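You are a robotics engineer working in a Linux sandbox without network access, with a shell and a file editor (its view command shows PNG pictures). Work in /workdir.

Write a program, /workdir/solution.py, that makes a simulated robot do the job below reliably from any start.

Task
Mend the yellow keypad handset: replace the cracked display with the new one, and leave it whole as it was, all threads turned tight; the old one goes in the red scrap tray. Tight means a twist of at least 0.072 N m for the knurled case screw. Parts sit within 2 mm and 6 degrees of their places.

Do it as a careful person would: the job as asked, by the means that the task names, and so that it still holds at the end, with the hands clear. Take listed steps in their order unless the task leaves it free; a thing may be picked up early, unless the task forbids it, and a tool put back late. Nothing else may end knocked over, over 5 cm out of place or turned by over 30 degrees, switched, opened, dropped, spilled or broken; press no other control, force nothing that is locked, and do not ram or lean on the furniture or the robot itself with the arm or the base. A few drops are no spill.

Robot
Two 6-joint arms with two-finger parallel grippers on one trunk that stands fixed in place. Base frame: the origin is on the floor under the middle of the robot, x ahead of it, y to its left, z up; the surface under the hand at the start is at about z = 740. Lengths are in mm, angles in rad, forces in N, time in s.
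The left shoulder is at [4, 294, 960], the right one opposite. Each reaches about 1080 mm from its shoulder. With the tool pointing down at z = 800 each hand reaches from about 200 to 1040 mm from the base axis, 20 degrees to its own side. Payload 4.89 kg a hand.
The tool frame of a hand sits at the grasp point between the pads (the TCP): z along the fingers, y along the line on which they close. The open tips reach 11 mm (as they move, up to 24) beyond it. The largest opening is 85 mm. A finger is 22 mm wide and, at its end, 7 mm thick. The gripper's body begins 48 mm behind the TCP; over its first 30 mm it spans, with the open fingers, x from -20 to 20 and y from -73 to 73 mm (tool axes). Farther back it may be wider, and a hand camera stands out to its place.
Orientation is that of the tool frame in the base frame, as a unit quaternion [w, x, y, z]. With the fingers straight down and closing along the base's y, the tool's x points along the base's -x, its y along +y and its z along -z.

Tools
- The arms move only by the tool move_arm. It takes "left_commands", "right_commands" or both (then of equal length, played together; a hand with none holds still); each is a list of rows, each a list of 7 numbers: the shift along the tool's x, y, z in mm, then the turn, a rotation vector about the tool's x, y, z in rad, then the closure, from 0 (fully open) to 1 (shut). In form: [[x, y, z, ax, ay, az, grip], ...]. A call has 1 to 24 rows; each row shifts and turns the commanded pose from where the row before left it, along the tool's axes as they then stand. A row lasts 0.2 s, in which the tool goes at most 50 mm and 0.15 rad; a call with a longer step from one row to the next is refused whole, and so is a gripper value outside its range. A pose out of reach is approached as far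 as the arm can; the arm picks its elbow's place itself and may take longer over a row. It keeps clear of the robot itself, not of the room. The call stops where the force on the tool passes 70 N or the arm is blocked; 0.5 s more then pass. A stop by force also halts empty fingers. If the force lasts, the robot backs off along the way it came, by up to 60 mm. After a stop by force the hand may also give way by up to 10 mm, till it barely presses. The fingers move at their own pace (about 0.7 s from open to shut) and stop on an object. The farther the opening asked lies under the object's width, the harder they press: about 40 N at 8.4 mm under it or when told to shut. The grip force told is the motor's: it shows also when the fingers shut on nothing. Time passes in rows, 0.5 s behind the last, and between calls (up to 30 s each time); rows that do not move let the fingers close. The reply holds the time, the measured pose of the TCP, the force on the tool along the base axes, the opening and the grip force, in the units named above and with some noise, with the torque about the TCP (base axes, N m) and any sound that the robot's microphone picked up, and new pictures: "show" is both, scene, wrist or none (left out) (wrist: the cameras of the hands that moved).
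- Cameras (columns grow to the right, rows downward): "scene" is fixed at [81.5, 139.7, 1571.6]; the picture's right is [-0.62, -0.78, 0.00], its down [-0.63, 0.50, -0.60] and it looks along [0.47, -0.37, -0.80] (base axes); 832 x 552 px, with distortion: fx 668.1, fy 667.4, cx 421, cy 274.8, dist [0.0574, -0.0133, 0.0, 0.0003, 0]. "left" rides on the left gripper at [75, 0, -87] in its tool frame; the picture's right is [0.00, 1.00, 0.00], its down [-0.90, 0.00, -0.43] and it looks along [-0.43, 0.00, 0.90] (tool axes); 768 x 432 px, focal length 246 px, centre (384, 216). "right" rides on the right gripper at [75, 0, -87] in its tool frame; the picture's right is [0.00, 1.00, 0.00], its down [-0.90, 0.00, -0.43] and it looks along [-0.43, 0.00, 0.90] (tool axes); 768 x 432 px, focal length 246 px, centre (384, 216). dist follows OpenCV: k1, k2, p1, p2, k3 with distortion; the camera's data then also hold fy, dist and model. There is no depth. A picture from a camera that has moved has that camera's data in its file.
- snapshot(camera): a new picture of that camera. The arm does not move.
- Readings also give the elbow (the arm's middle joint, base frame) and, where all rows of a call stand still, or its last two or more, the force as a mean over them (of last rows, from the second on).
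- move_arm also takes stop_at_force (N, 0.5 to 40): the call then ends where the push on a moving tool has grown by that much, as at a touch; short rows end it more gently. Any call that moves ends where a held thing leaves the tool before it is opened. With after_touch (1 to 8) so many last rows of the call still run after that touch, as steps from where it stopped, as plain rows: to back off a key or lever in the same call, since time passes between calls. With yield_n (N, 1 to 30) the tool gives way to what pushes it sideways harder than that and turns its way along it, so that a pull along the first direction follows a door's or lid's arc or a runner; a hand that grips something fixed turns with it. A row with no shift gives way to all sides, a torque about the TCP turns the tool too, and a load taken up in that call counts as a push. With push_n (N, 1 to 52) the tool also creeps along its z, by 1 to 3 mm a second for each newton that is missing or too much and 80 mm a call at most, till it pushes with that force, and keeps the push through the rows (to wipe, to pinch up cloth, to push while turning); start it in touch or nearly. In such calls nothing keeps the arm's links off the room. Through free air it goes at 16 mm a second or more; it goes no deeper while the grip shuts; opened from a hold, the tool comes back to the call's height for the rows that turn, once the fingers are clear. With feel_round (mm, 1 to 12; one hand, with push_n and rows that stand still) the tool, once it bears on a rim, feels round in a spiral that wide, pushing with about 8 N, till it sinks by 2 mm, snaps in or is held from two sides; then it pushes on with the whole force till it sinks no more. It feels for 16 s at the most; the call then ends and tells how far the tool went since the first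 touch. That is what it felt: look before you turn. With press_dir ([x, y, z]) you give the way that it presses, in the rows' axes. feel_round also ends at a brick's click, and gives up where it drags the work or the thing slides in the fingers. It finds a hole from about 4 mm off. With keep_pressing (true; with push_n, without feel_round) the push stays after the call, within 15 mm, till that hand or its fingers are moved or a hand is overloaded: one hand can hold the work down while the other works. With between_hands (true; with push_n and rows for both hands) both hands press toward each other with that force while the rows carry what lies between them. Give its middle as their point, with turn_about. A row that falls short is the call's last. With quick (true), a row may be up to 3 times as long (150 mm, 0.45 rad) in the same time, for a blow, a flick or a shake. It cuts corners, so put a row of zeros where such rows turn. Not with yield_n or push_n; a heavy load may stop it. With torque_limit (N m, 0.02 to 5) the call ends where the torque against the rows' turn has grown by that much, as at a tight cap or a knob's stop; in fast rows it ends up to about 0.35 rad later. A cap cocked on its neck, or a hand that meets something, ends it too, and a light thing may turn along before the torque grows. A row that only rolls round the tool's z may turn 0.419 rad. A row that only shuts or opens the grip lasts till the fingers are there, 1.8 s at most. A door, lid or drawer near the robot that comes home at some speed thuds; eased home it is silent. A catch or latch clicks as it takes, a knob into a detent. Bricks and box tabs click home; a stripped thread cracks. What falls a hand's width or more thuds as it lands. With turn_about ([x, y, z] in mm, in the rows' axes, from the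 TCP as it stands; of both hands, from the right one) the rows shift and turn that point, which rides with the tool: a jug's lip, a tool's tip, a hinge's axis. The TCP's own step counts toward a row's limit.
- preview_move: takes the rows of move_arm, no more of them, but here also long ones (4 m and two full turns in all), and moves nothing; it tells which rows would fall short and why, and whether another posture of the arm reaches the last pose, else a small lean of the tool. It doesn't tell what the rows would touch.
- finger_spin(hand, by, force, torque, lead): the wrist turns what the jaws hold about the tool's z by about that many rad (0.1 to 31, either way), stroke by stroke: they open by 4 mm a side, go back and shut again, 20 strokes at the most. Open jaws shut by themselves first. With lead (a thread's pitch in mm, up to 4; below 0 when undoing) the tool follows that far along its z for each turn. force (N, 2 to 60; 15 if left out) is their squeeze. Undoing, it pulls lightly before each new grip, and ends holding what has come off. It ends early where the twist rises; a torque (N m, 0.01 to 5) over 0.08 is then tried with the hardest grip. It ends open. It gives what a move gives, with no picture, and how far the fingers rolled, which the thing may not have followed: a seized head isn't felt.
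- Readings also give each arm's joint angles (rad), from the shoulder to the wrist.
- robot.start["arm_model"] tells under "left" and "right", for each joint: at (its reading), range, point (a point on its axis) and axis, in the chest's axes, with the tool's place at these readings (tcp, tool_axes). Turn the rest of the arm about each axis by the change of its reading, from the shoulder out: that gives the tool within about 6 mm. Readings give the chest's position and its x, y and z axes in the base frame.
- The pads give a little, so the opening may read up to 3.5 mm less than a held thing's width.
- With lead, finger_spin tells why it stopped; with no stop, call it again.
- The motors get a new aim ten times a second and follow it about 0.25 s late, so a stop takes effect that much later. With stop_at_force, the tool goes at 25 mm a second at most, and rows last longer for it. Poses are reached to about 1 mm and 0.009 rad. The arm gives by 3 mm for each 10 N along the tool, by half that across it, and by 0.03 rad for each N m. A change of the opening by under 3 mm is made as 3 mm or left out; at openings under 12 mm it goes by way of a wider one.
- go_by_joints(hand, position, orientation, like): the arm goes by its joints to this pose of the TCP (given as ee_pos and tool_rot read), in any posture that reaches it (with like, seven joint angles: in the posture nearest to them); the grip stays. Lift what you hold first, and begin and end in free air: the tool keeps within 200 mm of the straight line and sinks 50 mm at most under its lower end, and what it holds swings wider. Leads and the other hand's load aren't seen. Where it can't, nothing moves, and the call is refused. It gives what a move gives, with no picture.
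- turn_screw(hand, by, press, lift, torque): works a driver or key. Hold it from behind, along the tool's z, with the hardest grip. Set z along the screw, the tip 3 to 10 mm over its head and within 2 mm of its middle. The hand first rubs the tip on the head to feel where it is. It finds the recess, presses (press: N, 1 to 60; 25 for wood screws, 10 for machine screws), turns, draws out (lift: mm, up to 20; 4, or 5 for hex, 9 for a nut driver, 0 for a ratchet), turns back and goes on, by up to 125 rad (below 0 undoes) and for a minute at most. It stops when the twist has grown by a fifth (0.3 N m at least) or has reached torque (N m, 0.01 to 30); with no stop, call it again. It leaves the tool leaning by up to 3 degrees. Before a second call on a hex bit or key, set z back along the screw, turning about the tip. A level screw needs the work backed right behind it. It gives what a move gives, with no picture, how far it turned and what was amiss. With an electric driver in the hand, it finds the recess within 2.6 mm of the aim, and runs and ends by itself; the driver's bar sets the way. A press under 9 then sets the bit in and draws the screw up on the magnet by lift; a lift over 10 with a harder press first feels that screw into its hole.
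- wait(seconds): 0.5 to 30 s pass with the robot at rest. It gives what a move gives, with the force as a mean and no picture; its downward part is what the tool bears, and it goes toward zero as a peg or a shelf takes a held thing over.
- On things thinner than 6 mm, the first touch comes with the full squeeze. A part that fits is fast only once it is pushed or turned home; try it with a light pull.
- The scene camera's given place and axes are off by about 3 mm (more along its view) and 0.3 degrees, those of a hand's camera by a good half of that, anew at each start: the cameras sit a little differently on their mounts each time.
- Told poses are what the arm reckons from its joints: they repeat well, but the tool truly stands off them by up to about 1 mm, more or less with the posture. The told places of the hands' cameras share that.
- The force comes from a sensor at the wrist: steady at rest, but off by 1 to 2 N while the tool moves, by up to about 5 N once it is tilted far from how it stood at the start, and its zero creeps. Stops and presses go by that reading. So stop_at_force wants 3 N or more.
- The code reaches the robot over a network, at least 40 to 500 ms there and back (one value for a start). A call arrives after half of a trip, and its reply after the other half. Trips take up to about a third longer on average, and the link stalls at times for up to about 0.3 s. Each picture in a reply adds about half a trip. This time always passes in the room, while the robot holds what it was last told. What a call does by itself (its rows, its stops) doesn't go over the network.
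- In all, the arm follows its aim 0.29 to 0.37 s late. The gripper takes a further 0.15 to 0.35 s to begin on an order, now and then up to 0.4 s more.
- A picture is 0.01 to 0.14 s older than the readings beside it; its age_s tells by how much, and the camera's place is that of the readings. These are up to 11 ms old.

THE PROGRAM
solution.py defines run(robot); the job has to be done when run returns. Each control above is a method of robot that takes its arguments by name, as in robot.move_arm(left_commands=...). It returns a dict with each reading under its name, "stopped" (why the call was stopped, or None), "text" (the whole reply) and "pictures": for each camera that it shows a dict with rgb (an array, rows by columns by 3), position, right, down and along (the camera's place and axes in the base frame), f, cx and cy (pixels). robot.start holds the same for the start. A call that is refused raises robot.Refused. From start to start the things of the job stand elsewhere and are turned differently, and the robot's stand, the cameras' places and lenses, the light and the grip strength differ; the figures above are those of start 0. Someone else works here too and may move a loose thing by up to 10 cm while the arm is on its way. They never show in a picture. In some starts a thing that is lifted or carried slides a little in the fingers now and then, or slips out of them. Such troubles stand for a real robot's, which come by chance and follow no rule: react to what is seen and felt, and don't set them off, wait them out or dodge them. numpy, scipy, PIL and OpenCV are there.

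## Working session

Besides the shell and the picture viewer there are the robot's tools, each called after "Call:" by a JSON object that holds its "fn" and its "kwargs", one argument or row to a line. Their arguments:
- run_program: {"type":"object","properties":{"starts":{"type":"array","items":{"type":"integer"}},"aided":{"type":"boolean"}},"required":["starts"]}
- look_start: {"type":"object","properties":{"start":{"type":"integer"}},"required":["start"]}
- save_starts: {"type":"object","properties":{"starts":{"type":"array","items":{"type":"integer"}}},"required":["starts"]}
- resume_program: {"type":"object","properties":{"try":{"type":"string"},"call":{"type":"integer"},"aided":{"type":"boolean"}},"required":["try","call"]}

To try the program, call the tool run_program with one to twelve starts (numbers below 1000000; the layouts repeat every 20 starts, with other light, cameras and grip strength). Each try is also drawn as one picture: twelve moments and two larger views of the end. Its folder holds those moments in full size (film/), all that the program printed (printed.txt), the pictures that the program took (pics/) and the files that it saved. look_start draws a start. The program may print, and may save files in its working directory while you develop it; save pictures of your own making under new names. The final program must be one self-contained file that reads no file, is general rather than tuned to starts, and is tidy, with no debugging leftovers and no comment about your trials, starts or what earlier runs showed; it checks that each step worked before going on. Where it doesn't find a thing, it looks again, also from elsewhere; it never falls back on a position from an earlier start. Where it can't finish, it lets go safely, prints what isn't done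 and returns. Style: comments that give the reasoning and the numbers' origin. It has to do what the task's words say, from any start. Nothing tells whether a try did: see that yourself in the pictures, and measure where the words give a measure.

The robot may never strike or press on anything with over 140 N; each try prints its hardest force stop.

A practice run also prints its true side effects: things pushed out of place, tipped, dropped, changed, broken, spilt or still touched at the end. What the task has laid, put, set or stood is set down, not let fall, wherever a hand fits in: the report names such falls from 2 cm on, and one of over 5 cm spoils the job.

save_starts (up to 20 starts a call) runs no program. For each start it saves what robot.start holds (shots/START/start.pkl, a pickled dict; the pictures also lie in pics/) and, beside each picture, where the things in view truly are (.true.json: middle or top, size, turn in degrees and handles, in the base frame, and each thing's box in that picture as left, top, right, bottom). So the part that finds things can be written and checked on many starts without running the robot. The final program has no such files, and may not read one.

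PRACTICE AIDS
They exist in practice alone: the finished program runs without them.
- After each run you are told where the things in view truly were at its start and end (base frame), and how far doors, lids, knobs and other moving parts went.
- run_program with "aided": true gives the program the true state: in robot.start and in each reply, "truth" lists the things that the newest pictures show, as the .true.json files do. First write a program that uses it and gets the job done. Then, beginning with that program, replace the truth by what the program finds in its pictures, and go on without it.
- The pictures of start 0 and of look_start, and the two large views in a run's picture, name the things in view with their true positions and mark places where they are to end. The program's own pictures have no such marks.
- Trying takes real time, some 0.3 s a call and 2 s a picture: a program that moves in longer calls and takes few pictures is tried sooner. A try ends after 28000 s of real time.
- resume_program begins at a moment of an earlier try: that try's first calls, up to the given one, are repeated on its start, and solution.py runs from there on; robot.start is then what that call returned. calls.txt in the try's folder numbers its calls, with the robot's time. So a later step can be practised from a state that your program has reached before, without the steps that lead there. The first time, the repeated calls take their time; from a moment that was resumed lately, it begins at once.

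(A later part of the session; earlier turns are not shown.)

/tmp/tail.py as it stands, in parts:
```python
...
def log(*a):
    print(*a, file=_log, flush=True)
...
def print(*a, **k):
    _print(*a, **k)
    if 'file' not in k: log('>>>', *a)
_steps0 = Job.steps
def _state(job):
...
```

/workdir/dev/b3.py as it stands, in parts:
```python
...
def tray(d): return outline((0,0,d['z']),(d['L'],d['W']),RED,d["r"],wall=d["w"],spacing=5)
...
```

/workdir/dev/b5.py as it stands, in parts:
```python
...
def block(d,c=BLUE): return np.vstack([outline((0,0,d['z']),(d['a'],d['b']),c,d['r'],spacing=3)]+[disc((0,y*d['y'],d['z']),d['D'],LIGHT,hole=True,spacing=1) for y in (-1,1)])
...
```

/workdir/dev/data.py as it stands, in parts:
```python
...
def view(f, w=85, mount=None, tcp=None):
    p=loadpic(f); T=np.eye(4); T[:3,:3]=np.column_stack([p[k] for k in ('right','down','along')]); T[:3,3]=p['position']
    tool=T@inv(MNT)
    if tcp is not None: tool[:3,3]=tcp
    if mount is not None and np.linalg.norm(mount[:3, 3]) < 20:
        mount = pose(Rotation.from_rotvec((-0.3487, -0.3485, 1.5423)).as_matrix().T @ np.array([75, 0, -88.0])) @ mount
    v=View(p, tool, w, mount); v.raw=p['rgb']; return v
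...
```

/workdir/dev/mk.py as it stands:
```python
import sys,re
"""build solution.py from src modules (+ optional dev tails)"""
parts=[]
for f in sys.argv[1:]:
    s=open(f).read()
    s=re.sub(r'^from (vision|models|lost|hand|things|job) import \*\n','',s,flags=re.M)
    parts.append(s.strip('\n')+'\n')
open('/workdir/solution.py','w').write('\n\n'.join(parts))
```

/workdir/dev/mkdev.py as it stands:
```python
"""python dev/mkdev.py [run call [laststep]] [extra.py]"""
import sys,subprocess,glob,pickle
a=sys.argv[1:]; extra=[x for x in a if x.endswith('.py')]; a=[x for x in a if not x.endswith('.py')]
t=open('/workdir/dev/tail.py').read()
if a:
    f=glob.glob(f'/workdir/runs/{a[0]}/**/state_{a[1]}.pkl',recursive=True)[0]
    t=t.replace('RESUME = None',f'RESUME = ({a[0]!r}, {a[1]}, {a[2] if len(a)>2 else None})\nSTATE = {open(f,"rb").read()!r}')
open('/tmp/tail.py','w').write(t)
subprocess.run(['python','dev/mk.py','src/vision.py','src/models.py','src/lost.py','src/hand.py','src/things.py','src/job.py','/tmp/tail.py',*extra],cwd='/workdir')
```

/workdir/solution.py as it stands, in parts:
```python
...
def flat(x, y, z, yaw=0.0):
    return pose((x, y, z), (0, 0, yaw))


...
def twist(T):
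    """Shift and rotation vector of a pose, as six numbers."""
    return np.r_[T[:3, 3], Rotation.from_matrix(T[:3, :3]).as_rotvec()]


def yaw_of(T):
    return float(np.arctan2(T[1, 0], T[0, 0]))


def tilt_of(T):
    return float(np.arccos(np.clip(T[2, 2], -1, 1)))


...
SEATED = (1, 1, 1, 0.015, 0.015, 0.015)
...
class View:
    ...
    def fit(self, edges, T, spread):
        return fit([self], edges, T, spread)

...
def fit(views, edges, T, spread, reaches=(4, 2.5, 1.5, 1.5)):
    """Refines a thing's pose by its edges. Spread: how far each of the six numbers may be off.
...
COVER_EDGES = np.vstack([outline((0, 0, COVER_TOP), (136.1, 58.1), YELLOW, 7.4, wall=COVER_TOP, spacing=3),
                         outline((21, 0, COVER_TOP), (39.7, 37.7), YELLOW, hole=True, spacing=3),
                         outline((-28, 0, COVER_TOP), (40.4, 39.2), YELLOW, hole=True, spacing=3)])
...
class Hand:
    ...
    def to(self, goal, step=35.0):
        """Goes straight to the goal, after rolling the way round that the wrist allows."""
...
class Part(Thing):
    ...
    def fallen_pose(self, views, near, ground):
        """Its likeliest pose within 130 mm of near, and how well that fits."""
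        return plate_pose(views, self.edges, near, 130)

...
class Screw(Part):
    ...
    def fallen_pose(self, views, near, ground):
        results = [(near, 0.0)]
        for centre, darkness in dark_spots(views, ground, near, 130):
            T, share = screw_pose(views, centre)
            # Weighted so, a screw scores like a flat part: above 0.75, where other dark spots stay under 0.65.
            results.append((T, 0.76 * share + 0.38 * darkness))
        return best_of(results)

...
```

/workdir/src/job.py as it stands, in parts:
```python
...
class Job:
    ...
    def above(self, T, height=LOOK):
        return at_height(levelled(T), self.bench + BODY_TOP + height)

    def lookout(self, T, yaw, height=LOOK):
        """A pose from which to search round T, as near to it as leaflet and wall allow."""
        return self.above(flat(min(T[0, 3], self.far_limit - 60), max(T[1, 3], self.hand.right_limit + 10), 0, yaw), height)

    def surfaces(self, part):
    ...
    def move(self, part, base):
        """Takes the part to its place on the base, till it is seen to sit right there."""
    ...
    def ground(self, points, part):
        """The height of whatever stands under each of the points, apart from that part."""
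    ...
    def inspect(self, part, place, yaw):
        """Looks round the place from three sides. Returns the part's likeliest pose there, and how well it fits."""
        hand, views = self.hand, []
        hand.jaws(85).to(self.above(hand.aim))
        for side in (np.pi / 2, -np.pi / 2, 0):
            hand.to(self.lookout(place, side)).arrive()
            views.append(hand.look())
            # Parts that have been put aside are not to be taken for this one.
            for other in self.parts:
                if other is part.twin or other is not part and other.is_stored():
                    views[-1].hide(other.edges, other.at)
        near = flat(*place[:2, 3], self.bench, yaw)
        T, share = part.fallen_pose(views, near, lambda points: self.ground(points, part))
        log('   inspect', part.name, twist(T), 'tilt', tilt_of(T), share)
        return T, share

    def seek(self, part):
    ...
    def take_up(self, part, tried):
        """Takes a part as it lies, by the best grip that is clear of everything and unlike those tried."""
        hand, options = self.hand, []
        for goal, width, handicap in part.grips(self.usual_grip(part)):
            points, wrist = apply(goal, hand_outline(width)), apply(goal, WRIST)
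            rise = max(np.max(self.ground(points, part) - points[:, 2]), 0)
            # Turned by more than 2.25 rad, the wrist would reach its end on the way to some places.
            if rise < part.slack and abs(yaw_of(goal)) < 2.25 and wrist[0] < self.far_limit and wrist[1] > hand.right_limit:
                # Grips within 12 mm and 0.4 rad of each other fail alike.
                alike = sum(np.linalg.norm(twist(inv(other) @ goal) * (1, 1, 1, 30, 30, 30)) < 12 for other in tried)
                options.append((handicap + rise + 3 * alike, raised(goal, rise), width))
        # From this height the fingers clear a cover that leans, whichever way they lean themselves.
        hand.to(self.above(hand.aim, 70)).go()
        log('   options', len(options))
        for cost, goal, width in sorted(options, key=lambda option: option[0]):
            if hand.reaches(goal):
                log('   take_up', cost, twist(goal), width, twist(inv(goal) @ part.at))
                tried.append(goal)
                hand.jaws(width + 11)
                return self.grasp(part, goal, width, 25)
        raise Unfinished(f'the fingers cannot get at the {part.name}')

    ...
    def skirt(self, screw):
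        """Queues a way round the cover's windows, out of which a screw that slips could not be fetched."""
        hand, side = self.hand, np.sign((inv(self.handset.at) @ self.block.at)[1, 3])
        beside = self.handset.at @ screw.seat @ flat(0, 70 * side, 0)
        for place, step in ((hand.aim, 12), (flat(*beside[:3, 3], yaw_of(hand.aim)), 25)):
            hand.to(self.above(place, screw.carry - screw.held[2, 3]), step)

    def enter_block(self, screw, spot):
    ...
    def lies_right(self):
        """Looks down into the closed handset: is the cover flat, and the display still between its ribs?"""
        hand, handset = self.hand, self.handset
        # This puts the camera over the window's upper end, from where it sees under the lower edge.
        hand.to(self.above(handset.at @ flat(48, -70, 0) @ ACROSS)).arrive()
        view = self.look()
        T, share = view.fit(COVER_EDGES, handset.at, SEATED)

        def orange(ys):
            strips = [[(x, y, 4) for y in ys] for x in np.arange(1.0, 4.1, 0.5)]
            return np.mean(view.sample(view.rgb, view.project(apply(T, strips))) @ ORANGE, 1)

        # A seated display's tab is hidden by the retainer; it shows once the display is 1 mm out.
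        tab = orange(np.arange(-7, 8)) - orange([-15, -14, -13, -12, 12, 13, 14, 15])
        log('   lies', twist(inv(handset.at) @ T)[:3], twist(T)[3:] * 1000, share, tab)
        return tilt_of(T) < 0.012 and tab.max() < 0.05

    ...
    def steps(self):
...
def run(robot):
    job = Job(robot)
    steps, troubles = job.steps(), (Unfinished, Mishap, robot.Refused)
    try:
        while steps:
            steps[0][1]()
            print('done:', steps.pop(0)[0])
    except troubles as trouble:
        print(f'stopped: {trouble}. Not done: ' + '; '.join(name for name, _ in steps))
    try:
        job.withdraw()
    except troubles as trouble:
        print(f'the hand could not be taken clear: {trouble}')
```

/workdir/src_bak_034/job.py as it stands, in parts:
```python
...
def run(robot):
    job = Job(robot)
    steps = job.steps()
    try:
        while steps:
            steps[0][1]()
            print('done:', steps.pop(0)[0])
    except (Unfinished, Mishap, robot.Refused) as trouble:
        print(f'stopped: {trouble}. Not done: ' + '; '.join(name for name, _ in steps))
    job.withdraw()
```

Call:
{"fn": "run_program", "kwargs": {
  "starts": [82,83,84,85],
  "aided": true
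}}

```text
start 82: the program ran to its end; ended at 560 s after 262 calls; force stops 0; side effects: none; picture: runs/056_start82/film.png
truly, at the start (base frame, mm): new display middle [560.0, -123.0, 754.0], turned -88.0 degrees; display retainer middle [685.0, -260.0, 765.0], turned -90.0 degrees; keypad middle [657.0, -260.0, 771.0], turned -90.0 degrees; yellow front cover middle [685.0, -260.0, 768.0], turned -90.0 degrees; knurled case screw middle [624.0, -260.0, 774.0], turned -90.0 degrees; knurled case screw middle [746.0, -260.0, 774.0], turned -90.0 degrees; cracked display middle [705.0, -260.0, 764.0], turned -90.0 degrees; red scrap tray top [725.0, -440.0, 744.0], turned -90.0 degrees; screw block middle [585.0, -410.0, 746.0], turned -90.0 degrees; processor shield middle [565.0, 109.0, 754.0], turned -90.0 degrees; zoom camera middle [620.0, 109.0, 754.0], turned -90.0 degrees; vibration motor middle [565.0, 161.0, 755.0], turned -90.0 degrees; wide camera middle [620.0, 161.0, 754.0], turned -90.0 degrees; lens ring middle [675.0, 161.0, 754.0], turned -90.0 degrees; charging port module middle [565.0, 213.0, 755.0], turned -90.0 degrees; sim holder middle [620.0, 213.0, 754.0], turned -90.0 degrees
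truly, at the end (base frame, mm): new display middle [705.0, -260.0, 764.0], turned -90.0 degrees; display retainer middle [685.0, -260.0, 765.0], turned -90.0 degrees; keypad middle [657.0, -260.0, 771.0], turned -90.0 degrees; yellow front cover middle [685.0, -260.0, 768.0], turned -90.0 degrees; knurled case screw middle [624.0, -260.0, 774.0], turned -131.0 degrees; knurled case screw middle [746.0, -260.0, 774.0], turned -128.0 degrees; cracked display middle [725.0, -440.0, 746.0], turned -90.0 degrees; red scrap tray top [725.0, -440.0, 744.0], turned -90.0 degrees; handset body middle [685.0, -260.0, 762.0], turned -90.0 degrees; screw block middle [585.0, -410.0, 746.0], turned -90.0 degrees; red scrap tray middle [725.0, -440.0, 751.0], turned -90.0 degrees; spares board middle [658.0, -59.0, 749.0], turned -88.0 degrees; speaker module middle [565.0, 265.0, 755.0], turned -90.0 degrees; repair leaflet middle [939.0, -292.0, 873.0], turned -87.0 degrees; charging port module middle [565.0, 213.0, 755.0], turned -90.0 degrees; radio shield middle [620.0, 265.0, 754.0], turned -90.0 degrees
done: find and measure the handset
done: find spares board, screw block and scrap tray
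SHIFT screw block [-13. -28.]
SHIFT handset [-35.  -9.]
done: take out the case screws
SHIFT handset [22. 34.]
SHIFT spares board [12. 19.]
SHIFT spares board [-34.  45.]
done: lift off cover and retainer
SHIFT scrap tray [-29.  81.]
done: put the cracked display in the scrap tray
SHIFT spares board [-8. 91.]
done: fit the new display
done: put back retainer, keypad and earpiece
SHIFT spares board [-84.  -7.]
done: put back the cover
SHIFT screw block [74. 12.]
lower screw: twist 0.115 N m after 32.5 rad
lower screw: head -0.0 mm against before
SHIFT screw block [-31.   9.]
upper screw: twist 0.107 N m after 32.2 rad
upper screw: head -0.1 mm against before
lower screw: twist 0.115 N m after 1.0 rad
done: turn the case screws tight

start 83: the program ran to its end; ended at 621 s after 292 calls; force stops 0; side effects: none; picture: runs/056_start83/film.png
truly, at the start (base frame, mm): new display middle [506.0, -93.0, 754.0], turned -80.0 degrees; display retainer middle [635.0, -210.0, 765.0], turned -90.0 degrees; keypad middle [607.0, -210.0, 771.0], turned -90.0 degrees; yellow front cover middle [635.0, -210.0, 768.0], turned -90.0 degrees; knurled case screw middle [574.0, -210.0, 774.0], turned -90.0 degrees; knurled case screw middle [696.0, -210.0, 774.0], turned -90.0 degrees; cracked display middle [655.0, -210.0, 764.0], turned -90.0 degrees; red scrap tray top [675.0, -390.0, 744.0], turned -90.0 degrees; spares board middle [593.0, -16.0, 749.0], turned -80.0 degrees; zoom camera middle [570.0, 159.0, 754.0], turned -90.0 degrees; processor shield middle [515.0, 159.0, 754.0], turned -90.0 degrees; module bracket middle [690.0, 159.0, 754.0], turned -90.0 degrees; wide camera middle [570.0, 211.0, 754.0], turned -90.0 degrees; vibration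 motor middle [515.0, 211.0, 755.0], turned -90.0 degrees; lens ring middle [625.0, 211.0, 754.0], turned -90.0 degrees; screw block middle [535.0, -360.0, 746.0], turned -90.0 degrees
truly, at the end (base frame, mm): new display middle [655.0, -210.0, 764.0], turned -90.0 degrees; display retainer middle [635.0, -210.0, 765.0], turned -90.0 degrees; keypad middle [607.0, -210.0, 771.0], turned -90.0 degrees; yellow front cover middle [635.0, -210.0, 768.0], turned -90.0 degrees; knurled case screw middle [574.0, -210.0, 774.0], turned -143.0 degrees; knurled case screw middle [696.0, -210.0, 774.0], turned -129.0 degrees; cracked display middle [675.0, -390.0, 746.0], turned -90.0 degrees; red scrap tray top [675.0, -390.0, 744.0], turned -90.0 degrees; handset body middle [635.0, -210.0, 762.0], turned -90.0 degrees; screw block middle [535.0, -360.0, 746.0], turned -90.0 degrees; spares board middle [593.0, -16.0, 749.0], turned -80.0 degrees; red scrap tray middle [675.0, -390.0, 751.0], turned -90.0 degrees; speaker module middle [515.0, 315.0, 755.0], turned -90.0 degrees; charging port module middle [515.0, 263.0, 755.0], turned -90.0 degrees; vibration motor middle [515.0, 211.0, 755.0], turned -90.0 degrees; radio shield middle [570.0, 315.0, 754.0], turned -90.0 degrees
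done: find and measure the handset
done: find spares board, screw block and scrap tray
lower screw: a pose is out of reach
SHIFT handset [-53.   1.]
done: take out the case screws
SHIFT spares board [53. -5.]
done: lift off cover and retainer
SHIFT handset [-13.  34.]
done: put the cracked display in the scrap tray
SHIFT spares board [-49. -58.]
new display: it does not lie where it was
done: fit the new display
done: put back retainer, keypad and earpiece
SHIFT spares board [ 76. -29.]
done: put back the cover
lower screw: twist 0.092 N m after 32.5 rad
lower screw: head -0.0 mm against before
SHIFT handset [54. 18.]
SHIFT screw block [94. -7.]
upper screw: twist 0.121 N m after 32.2 rad
upper screw: head -0.2 mm against before
lower screw: twist 0.113 N m after 1.4 rad
done: turn the case screws tight

start 84: the program ran to its end; ended at 601 s after 273 calls; force stops 0; side effects: none; picture: runs/056_start84/film.png
truly, at the start (base frame, mm): new display middle [496.0, -48.0, 754.0], turned -97.0 degrees; display retainer middle [635.0, -210.0, 765.0], turned -90.0 degrees; keypad middle [607.0, -210.0, 771.0], turned -90.0 degrees; yellow front cover middle [635.0, -210.0, 768.0], turned -90.0 degrees; knurled case screw middle [574.0, -210.0, 774.0], turned -90.0 degrees; knurled case screw middle [696.0, -210.0, 774.0], turned -90.0 degrees; cracked display middle [655.0, -210.0, 764.0], turned -90.0 degrees; red scrap tray top [675.0, -390.0, 744.0], turned -90.0 degrees; zoom camera middle [570.0, 159.0, 754.0], turned -90.0 degrees; processor shield middle [515.0, 159.0, 754.0], turned -90.0 degrees; module bracket middle [690.0, 159.0, 754.0], turned -90.0 degrees; lens ring middle [625.0, 211.0, 754.0], turned -90.0 degrees; wide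 camera middle [570.0, 211.0, 754.0], turned -90.0 degrees; spares board middle [603.0, -1.0, 749.0], turned -97.0 degrees; vibration motor middle [515.0, 211.0, 755.0], turned -90.0 degrees; module parts board middle [610.0, 237.0, 748.0], turned -90.0 degrees
truly, at the end (base frame, mm): new display middle [655.0, -210.0, 764.0], turned -90.0 degrees; display retainer middle [635.0, -210.0, 765.0], turned -90.0 degrees; keypad middle [607.0, -209.0, 771.0], turned -90.0 degrees; yellow front cover middle [635.0, -210.0, 768.0], turned -90.0 degrees; knurled case screw middle [574.0, -210.0, 774.0], turned 177.0 degrees; knurled case screw middle [696.0, -210.0, 774.0], turned -134.0 degrees; cracked display middle [676.0, -390.0, 746.0], turned -90.0 degrees; red scrap tray top [675.0, -390.0, 744.0], turned -90.0 degrees; handset body middle [635.0, -210.0, 762.0], turned -90.0 degrees; screw block middle [535.0, -360.0, 746.0], turned -90.0 degrees; red scrap tray middle [675.0, -390.0, 751.0], turned -90.0 degrees; spares board middle [603.0, -1.0, 749.0], turned -97.0 degrees; speaker module middle [515.0, 315.0, 755.0], turned -90.0 degrees; charging port module middle [515.0, 263.0, 755.0], turned -90.0 degrees; vibration motor middle [515.0, 211.0, 755.0], turned -90.0 degrees; repair leaflet middle [884.0, -159.0, 873.0], turned -87.0 degrees
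done: find and measure the handset
done: find spares board, screw block and scrap tray
SHIFT handset [18. 57.]
SHIFT screw block [14. 68.]
lower screw: a pose is out of reach
SHIFT screw block [-66.  27.]
done: take out the case screws
done: lift off cover and retainer
SHIFT scrap tray [-90.   0.]
done: put the cracked display in the scrap tray
SHIFT spares board [ 47. -26.]
SHIFT handset [29. 76.]
done: fit the new display
SHIFT spares board [-38.  -5.]
done: put back retainer, keypad and earpiece
done: put back the cover
SHIFT handset [-26.  13.]
lower screw: twist 0.105 N m after 32.2 rad
lower screw: head -0.2 mm against before
upper screw: twist 0.101 N m after 31.8 rad
upper screw: head -0.2 mm against before
lower screw: twist 0.110 N m after 1.4 rad
done: turn the case screws tight

start 85: the program ran to its end; ended at 555 s after 262 calls; force stops 0; side effects: none; picture: runs/056_start85/film.png
truly, at the start (base frame, mm): new display middle [484.0, -98.0, 754.0], turned -90.0 degrees; display retainer middle [635.0, -210.0, 765.0], turned -90.0 degrees; keypad middle [607.0, -210.0, 771.0], turned -90.0 degrees; yellow front cover middle [635.0, -210.0, 768.0], turned -90.0 degrees; knurled case screw middle [574.0, -210.0, 774.0], turned -90.0 degrees; knurled case screw middle [696.0, -210.0, 774.0], turned -90.0 degrees; cracked display middle [655.0, -210.0, 764.0], turned -90.0 degrees; red scrap tray top [675.0, -390.0, 744.0], turned -90.0 degrees; screw block middle [535.0, -360.0, 746.0], turned -90.0 degrees; spares board middle [584.0, -38.0, 749.0], turned -90.0 degrees; zoom camera middle [570.0, 159.0, 754.0], turned -90.0 degrees; module bracket middle [690.0, 159.0, 754.0], turned -90.0 degrees; processor shield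 middle [515.0, 159.0, 754.0], turned -90.0 degrees; handset body middle [635.0, -210.0, 762.0], turned -90.0 degrees; red scrap tray middle [675.0, -390.0, 751.0], turned -90.0 degrees; lens ring middle [625.0, 211.0, 754.0], turned -90.0 degrees
truly, at the end (base frame, mm): new display middle [655.0, -210.0, 764.0], turned -90.0 degrees; display retainer middle [635.0, -210.0, 765.0], turned -90.0 degrees; keypad middle [607.0, -210.0, 771.0], turned -90.0 degrees; yellow front cover middle [635.0, -210.0, 768.0], turned -90.0 degrees; knurled case screw middle [574.0, -210.0, 774.0], turned -145.0 degrees; knurled case screw middle [696.0, -210.0, 774.0], turned -131.0 degrees; cracked display middle [676.0, -390.0, 746.0], turned -90.0 degrees; red scrap tray top [675.0, -390.0, 744.0], turned -90.0 degrees; handset body middle [635.0, -210.0, 762.0], turned -90.0 degrees; screw block middle [535.0, -360.0, 746.0], turned -90.0 degrees; spares board middle [584.0, -38.0, 749.0], turned -90.0 degrees; red scrap tray middle [675.0, -390.0, 751.0], turned -90.0 degrees; speaker module middle [515.0, 315.0, 755.0], turned -90.0 degrees; charging port module middle [515.0, 263.0, 755.0], turned -90.0 degrees; vibration motor middle [515.0, 211.0, 755.0], turned -90.0 degrees; radio shield middle [570.0, 315.0, 754.0], turned -90.0 degrees
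done: find and measure the handset
done: find spares board, screw block and scrap tray
SHIFT handset [-55.  39.]
SHIFT screw block [  3. -32.]
lower screw: a pose is out of reach
SHIFT handset [ 15. -42.]
SHIFT screw block [-13.  77.]
done: take out the case screws
SHIFT handset [19. -9.]
SHIFT spares board [ 5. 22.]
done: lift off cover and retainer
SHIFT scrap tray [-6. 48.]
done: put the cracked display in the scrap tray
done: fit the new display
SHIFT handset [-24. -12.]
done: put back retainer, keypad and earpiece
SHIFT spares board [-36. -75.]
done: put back the cover
SHIFT handset [-27.  25.]
lower screw: twist 0.099 N m after 32.2 rad
lower screw: head +0.1 mm against before
SHIFT handset [36. 78.]
upper screw: twist 0.092 N m after 31.8 rad
upper screw: head -0.1 mm against before
lower screw: twist 0.092 N m after 1.0 rad
done: turn the case screws tight
```

```bash
cd /workdir; grep -n "a pose is out of reach" -B4 -A5 runs/056_start83/debug.txt | cut -c1-330 | grep -v truth; grep -n "new display: it does not lie" -B14 runs/056_start83/debug.txt | cut -c1-200 | grep -v truth
```

```text
58-#28 t=81.7 unscrew<take_out<_to<take_out_screws n=17 [574.20 -210.10 801.20 | -0 3 -2816] F=[-0.1, 0.2, -0.3] Tz=-0.01 w=22.0 ff=0.1 q7=2.96 
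59-#29 t=86.5 unscrew<take_out<_to<take_out_screws n=16 [574.40 -210.10 801.50 | 0 6 3096] F=[-0.3, 0.2, -0.4] Tz=0.01 w=13.6 ff=34.0 q7=-2.951 
60-#30 t=88.5 unscrew<take_out<_to<take_out_screws n=6 [574.40 -210.20 804.50 | 0 6 3094] F=[-0.42, 0.22, -0.58] Tz=0.01 w=13.6 ff=33.6 q7=-2.948 
61-#31 t=90.1 bring<enter_block<take_out n=19 [574.00 -271.10 812.30 | 0 6 3094] F=[0.3, 0.7, -0.3] Tz=0.0 w=13.6 ff=33.7 q7=-3.063 ['right hand out of reach, approached as far as the arm can: row 4 (row 4: joint 6 at its end (1 is at the shoul']
62:>>> lower screw: a pose is out of reach
63-#32 t=91.4 rescue<take_out<_to<take_out_screws n=3 [574.00 -270.80 812.20 | 0 6 3094] F=[0.22, 0.54, -0.34] Tz=-0.01 w=13.6 ff=33.8 q7=-3.063 
64-#33 t=95.0 stand_up<rescue<take_out<_to n=14 [534.60 -380.80 814.50 | 0 -0 6] F=[0.1, 0.4, -0.3] Tz=0.0 w=13.6 ff=33.4 q7=-0.209 
65-#34 t=96.4 bring<enter_block<stand_up n=3 [534.50 -380.60 811.50 | 0 -0 6] F=[0.02, 0.35, -0.06] Tz=0.0 w=13.6 ff=33.7 q7=-0.208 
66-#35 PIC look<bring<enter_block<stand_up<rescue
237-#119 t=276.4 locate<sits<move n=13 [442.90 -131.90 811.60 | 0 -4 -8] F=[0.1, -0.4, -0.3] Tz=0.05 w=54.7 ff=0.0 q7=0.37 
238-#120 PIC look<look<locate<sits<move
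240-      fit DISPLAY_EDGES ['LEVEL'] [443.25 -132.35 751.26 | 0 0 -21] q=0.00 d=[0.09 0.24 -0.00 | 0 0 -10]
241-      fit DISPLAY_EDGES ['LEVEL'] [465.25 -111.56 751.26 | -0 -0 -2532] q=0.27 d=[0.22 -0.56 -0.00 | 0 -0 -2]
242-      fit DISPLAY_EDGES ['LEVEL'] [473.07 -113.43 744.26 | -0 0 -2643] q=0.40 d=[0.14 0.00 -0.00 | -0 -0 -2]
243-      fit DISPLAY_EDGES ['LEVEL'] [473.87 -113.24 743.26 | -0 0 -2645] q=0.39 d=[-0.06 -0.02 -0.00 | -0 0 -4]
244-      fit DISPLAY_EDGES ['LEVEL'] [481.87 -90.76 761.26 | -0 -0 -1049] q=0.63 d=[-0.42 0.14 0.00 | -0 -0 15]
245-      fit DISPLAY_EDGES ['LEVEL'] [477.41 -112.88 739.26 | -0 0 -2553] q=0.31 d=[0.48 0.11 -0.00 | -0 -0 -0]
246-      fit DISPLAY_EDGES ['LOOSE'] [482.22 -90.60 762.82 | 40 -42 -1045] q=0.64 d=[0.04 0.38 1.56 | 53 -15 4]
247-      fit DISPLAY_EDGES ['LEVEL'] [482.08 -90.67 761.26 | -0 0 2098] q=0.18 d=[-0.03 -0.23 0.00 | 0 0 6]
248-      fit BOARD_EDGES ['LEVEL'] [543.54 -73.58 739.26 | 0 -0 -3] q=0.06 d=[-0.24 0.06 -0.00 | 0 -0 8]
249-      fit BOARD_EDGES ['LEVEL'] [592.90 -15.19 739.20 | -0 -0 180] q=0.96 d=[0.20 0.42 -0.06 | -0 -0 1]
250-      fit BOARD_EDGES ['LEVEL'] [592.98 -15.19 739.16 | 0 -0 -2961] q=0.53 d=[-0.08 0.01 -0.03 | 0 0 -0]
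251:>>> new display: it does not lie where it was
```

```bash
cd /workdir; python - <<'E'
def edit(f, pairs):
    s=open(f).read()
    for a,b in pairs:
        assert s.count(a)==1,(f,s.count(a),a)
        s=s.replace(a,b)
    open(f,'w').write(s)
edit('src/job.py',[
("""        for place, step in ((hand.aim, 12), (flat(*beside[:3, 3], yaw_of(hand.aim)), 25)):
            hand.to(self.above(place, screw.carry - screw.held[2, 3]), step)
""","""        height = screw.carry - screw.held[2, 3]
        hand.to(self.above(hand.aim, height), 12)
        # The wrist may be wound up to its end, and the arm's swing would wind it 0.15 rad further.
        hand.to(self.above(flat(*beside[:3, 3], yaw_of(hand.aim) + np.copysign(0.25, hand.wrist)), height), 25)
"""),
("""        return self.above(flat(min(T[0, 3], self.far_limit - 60), max(T[1, 3], self.hand.right_limit + 10), 0, yaw), height)
""","""        x, y = min(T[0, 3], self.far_limit - 60), max(T[1, 3], self.hand.right_limit + 10)
        return self.above(flat(x, y, 0, yaw), height)
"""),
("""            # Turned by more than 2.25 rad, the wrist would reach its end on the way to some places.
            if rise < part.slack and abs(yaw_of(goal)) < 2.25 and wrist[0] < self.far_limit and wrist[1] > hand.right_limit:
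""","""            has_room = rise < part.slack and wrist[0] < self.far_limit and wrist[1] > hand.right_limit
            # Turned by more than 2.25 rad, the wrist would reach its end on the way to some places.
            if has_room and abs(yaw_of(goal)) < 2.25:
"""),
("""        for cost, goal, width in sorted(options""","""        for _, goal, width in sorted(options"""),
("log('   take_up', cost, ","log('   take_up', "),
("""        T, share = view.fit(COVER_EDGES, handset.at, SEATED)
""","""        T, _ = view.fit(COVER_EDGES, handset.at, SEATED)
"""),
("twist(T)[3:] * 1000, share, tab)","twist(T)[3:] * 1000, tab)"),
("""        T, share = part.fallen_pose(views, near, lambda points: self.ground(points, part))
        log('   inspect', part.name, twist(T), 'tilt', tilt_of(T), share)
        return T, share
""","""        return part.fallen_pose(views, near, lambda points: self.ground(points, part))
"""),
])
s=open('dev/tail.py').read()
s=s.replace("_steps0 = Job.steps","""_insp0 = Job.inspect
def _insp(job, part, *a):
    T, share = _insp0(job, part, *a); log('   inspect', part.name, twist(T), 'tilt', tilt_of(T), share); return T, share
Job.inspect = _insp
_steps0 = Job.steps""",1)
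open('dev/tail.py','w').write(s)
E
cat > dev/mkfinal.py <<'E'
"""build the final solution.py: the src modules without their log lines"""
import re,subprocess
subprocess.run(['python','dev/mk.py',*[f'src/{m}.py' for m in ('vision','models','lost','hand','things','job')]],cwd='/workdir')
s=open('/workdir/solution.py').read()
s=re.sub(r'^ *log\(.*\)\n','',s,flags=re.M)
open('/workdir/solution.py','w').write(s)
for i,l in enumerate(s.split('\n'),1):
    if len(l)>120: print('long',i,len(l),l.strip()[:60])
assert 'log(' not in s.replace('np.log(','')
import ast
t=ast.parse(s)
names=[n.id for n in ast.walk(t) if isinstance(n,ast.Name) and isinstance(n.ctx,ast.Load)]+[n.attr for n in ast.walk(t) if isinstance(n,ast.Attribute) and isinstance(n.ctx,ast.Load)]
for n in ast.walk(t):
    if isinstance(n,(ast.FunctionDef,ast.ClassDef)) and n.name not in names and not n.name.startswith('__'): print('unused def',n.name)
    if isinstance(n,ast.Name) and isinstance(n.ctx,ast.Store) and n.id not in names and n.id!='_': print('unused name',n.id)
    if isinstance(n,ast.Attribute) and isinstance(n.ctx,ast.Store) and n.attr not in names: print('unused attr',n.attr)
for f in ast.walk(t):
    if isinstance(f,ast.FunctionDef):
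        loads={n.id for n in ast.walk(f) if isinstance(n,ast.Name) and isinstance(n.ctx,ast.Load)}
        st={n.id for n in ast.walk(f) if isinstance(n,ast.Name) and isinstance(n.ctx,ast.Store)}|{a.arg for a in f.args.args}
        nl={x for n in ast.walk(f) if isinstance(n,ast.Nonlocal) for x in n.names}
        if st-loads-nl-{'_','self'}: print('unused in',f.name,st-loads-nl-{'_','self'})
print(len(s.split('\n')),'lines')
E
python dev/mkfinal.py; sed -n 1,12p solution.py
```

```text
unused def run
unused in fallen_pose {'ground'}
unused in grips {'usual'}
1526 lines
import copy

import cv2
import numpy as np
from scipy.spatial.transform import Rotation


# --------------------------------------------------------------------------- poses

def pose(xyz=(0, 0, 0), turn=(0, 0, 0)):
    """4 x 4 pose from a place and a rotation vector."""
    T = np.eye(4)
```

```bash
cd /workdir; python - <<'E'
def edit(f, pairs):
    s=open(f).read()
    for a,b in pairs:
        assert s.count(a)==1,(f,s.count(a),a)
        s=s.replace(a,b)
    open(f,'w').write(s)
edit('src/vision.py',[("import copy\n",'''"""Replaces the cracked display of the yellow keypad handset, with the right hand and its camera.

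The two knurled screws are turned out by the fingers and stood in the screw block. Cover and retainer
(on which keypad and earpiece ride) go onto their stands on the spares board, and the cracked display
into the scrap tray. Then the new display, the retainer, the cover and the screws go in.

Things are found by fitting models of their edges to the pictures, and are measured again from close by
before and after each move. A part that slips out of the fingers is searched for and picked up again.
Lengths are in mm, angles in rad and forces in N.
"""
import copy
''')])
edit('src/job.py',[
("""    steps, troubles = job.steps(), (Unfinished, Mishap, robot.Refused)
    try:""","""    steps = job.steps()
    # Whatever stops the job, the hand has to let go safely afterwards.
    try:"""),
("""    except troubles as trouble:
        print(f'stopped""","""    except Exception as trouble:
        log(__import__('traceback').format_exc())
        print(f'stopped"""),
("""    except troubles as trouble:
        print(f'the hand could""","""    except (Unfinished, Mishap, robot.Refused) as trouble:
        print(f'the hand could"""),
])
E
python dev/mkfinal.py; tail -20 solution.py; python dev/mkdev.py
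```

```text
unused def run
unused in fallen_pose {'ground'}
unused in grips {'usual'}
1537 lines
        if self.still_holds():
            hand.lower((hand.at @ part.held)[2, 3] - self.bench + 3, 2.5)
        self.let_go()
        hand.to(at_height(hand.aim, max(hand.aim[2, 3], self.bench + 200))).arrive()


def run(robot):
    job = Job(robot)
    steps = job.steps()
    # Whatever stops the job, the hand has to let go safely afterwards.
    try:
        while steps:
            steps[0][1]()
            print('done:', steps.pop(0)[0])
    except Exception as trouble:
        print(f'stopped: {trouble}. Not done: ' + '; '.join(name for name, _ in steps))
    try:
        job.withdraw()
    except (Unfinished, Mishap, robot.Refused) as trouble:
        print(f'the hand could not be taken clear: {trouble}')
```

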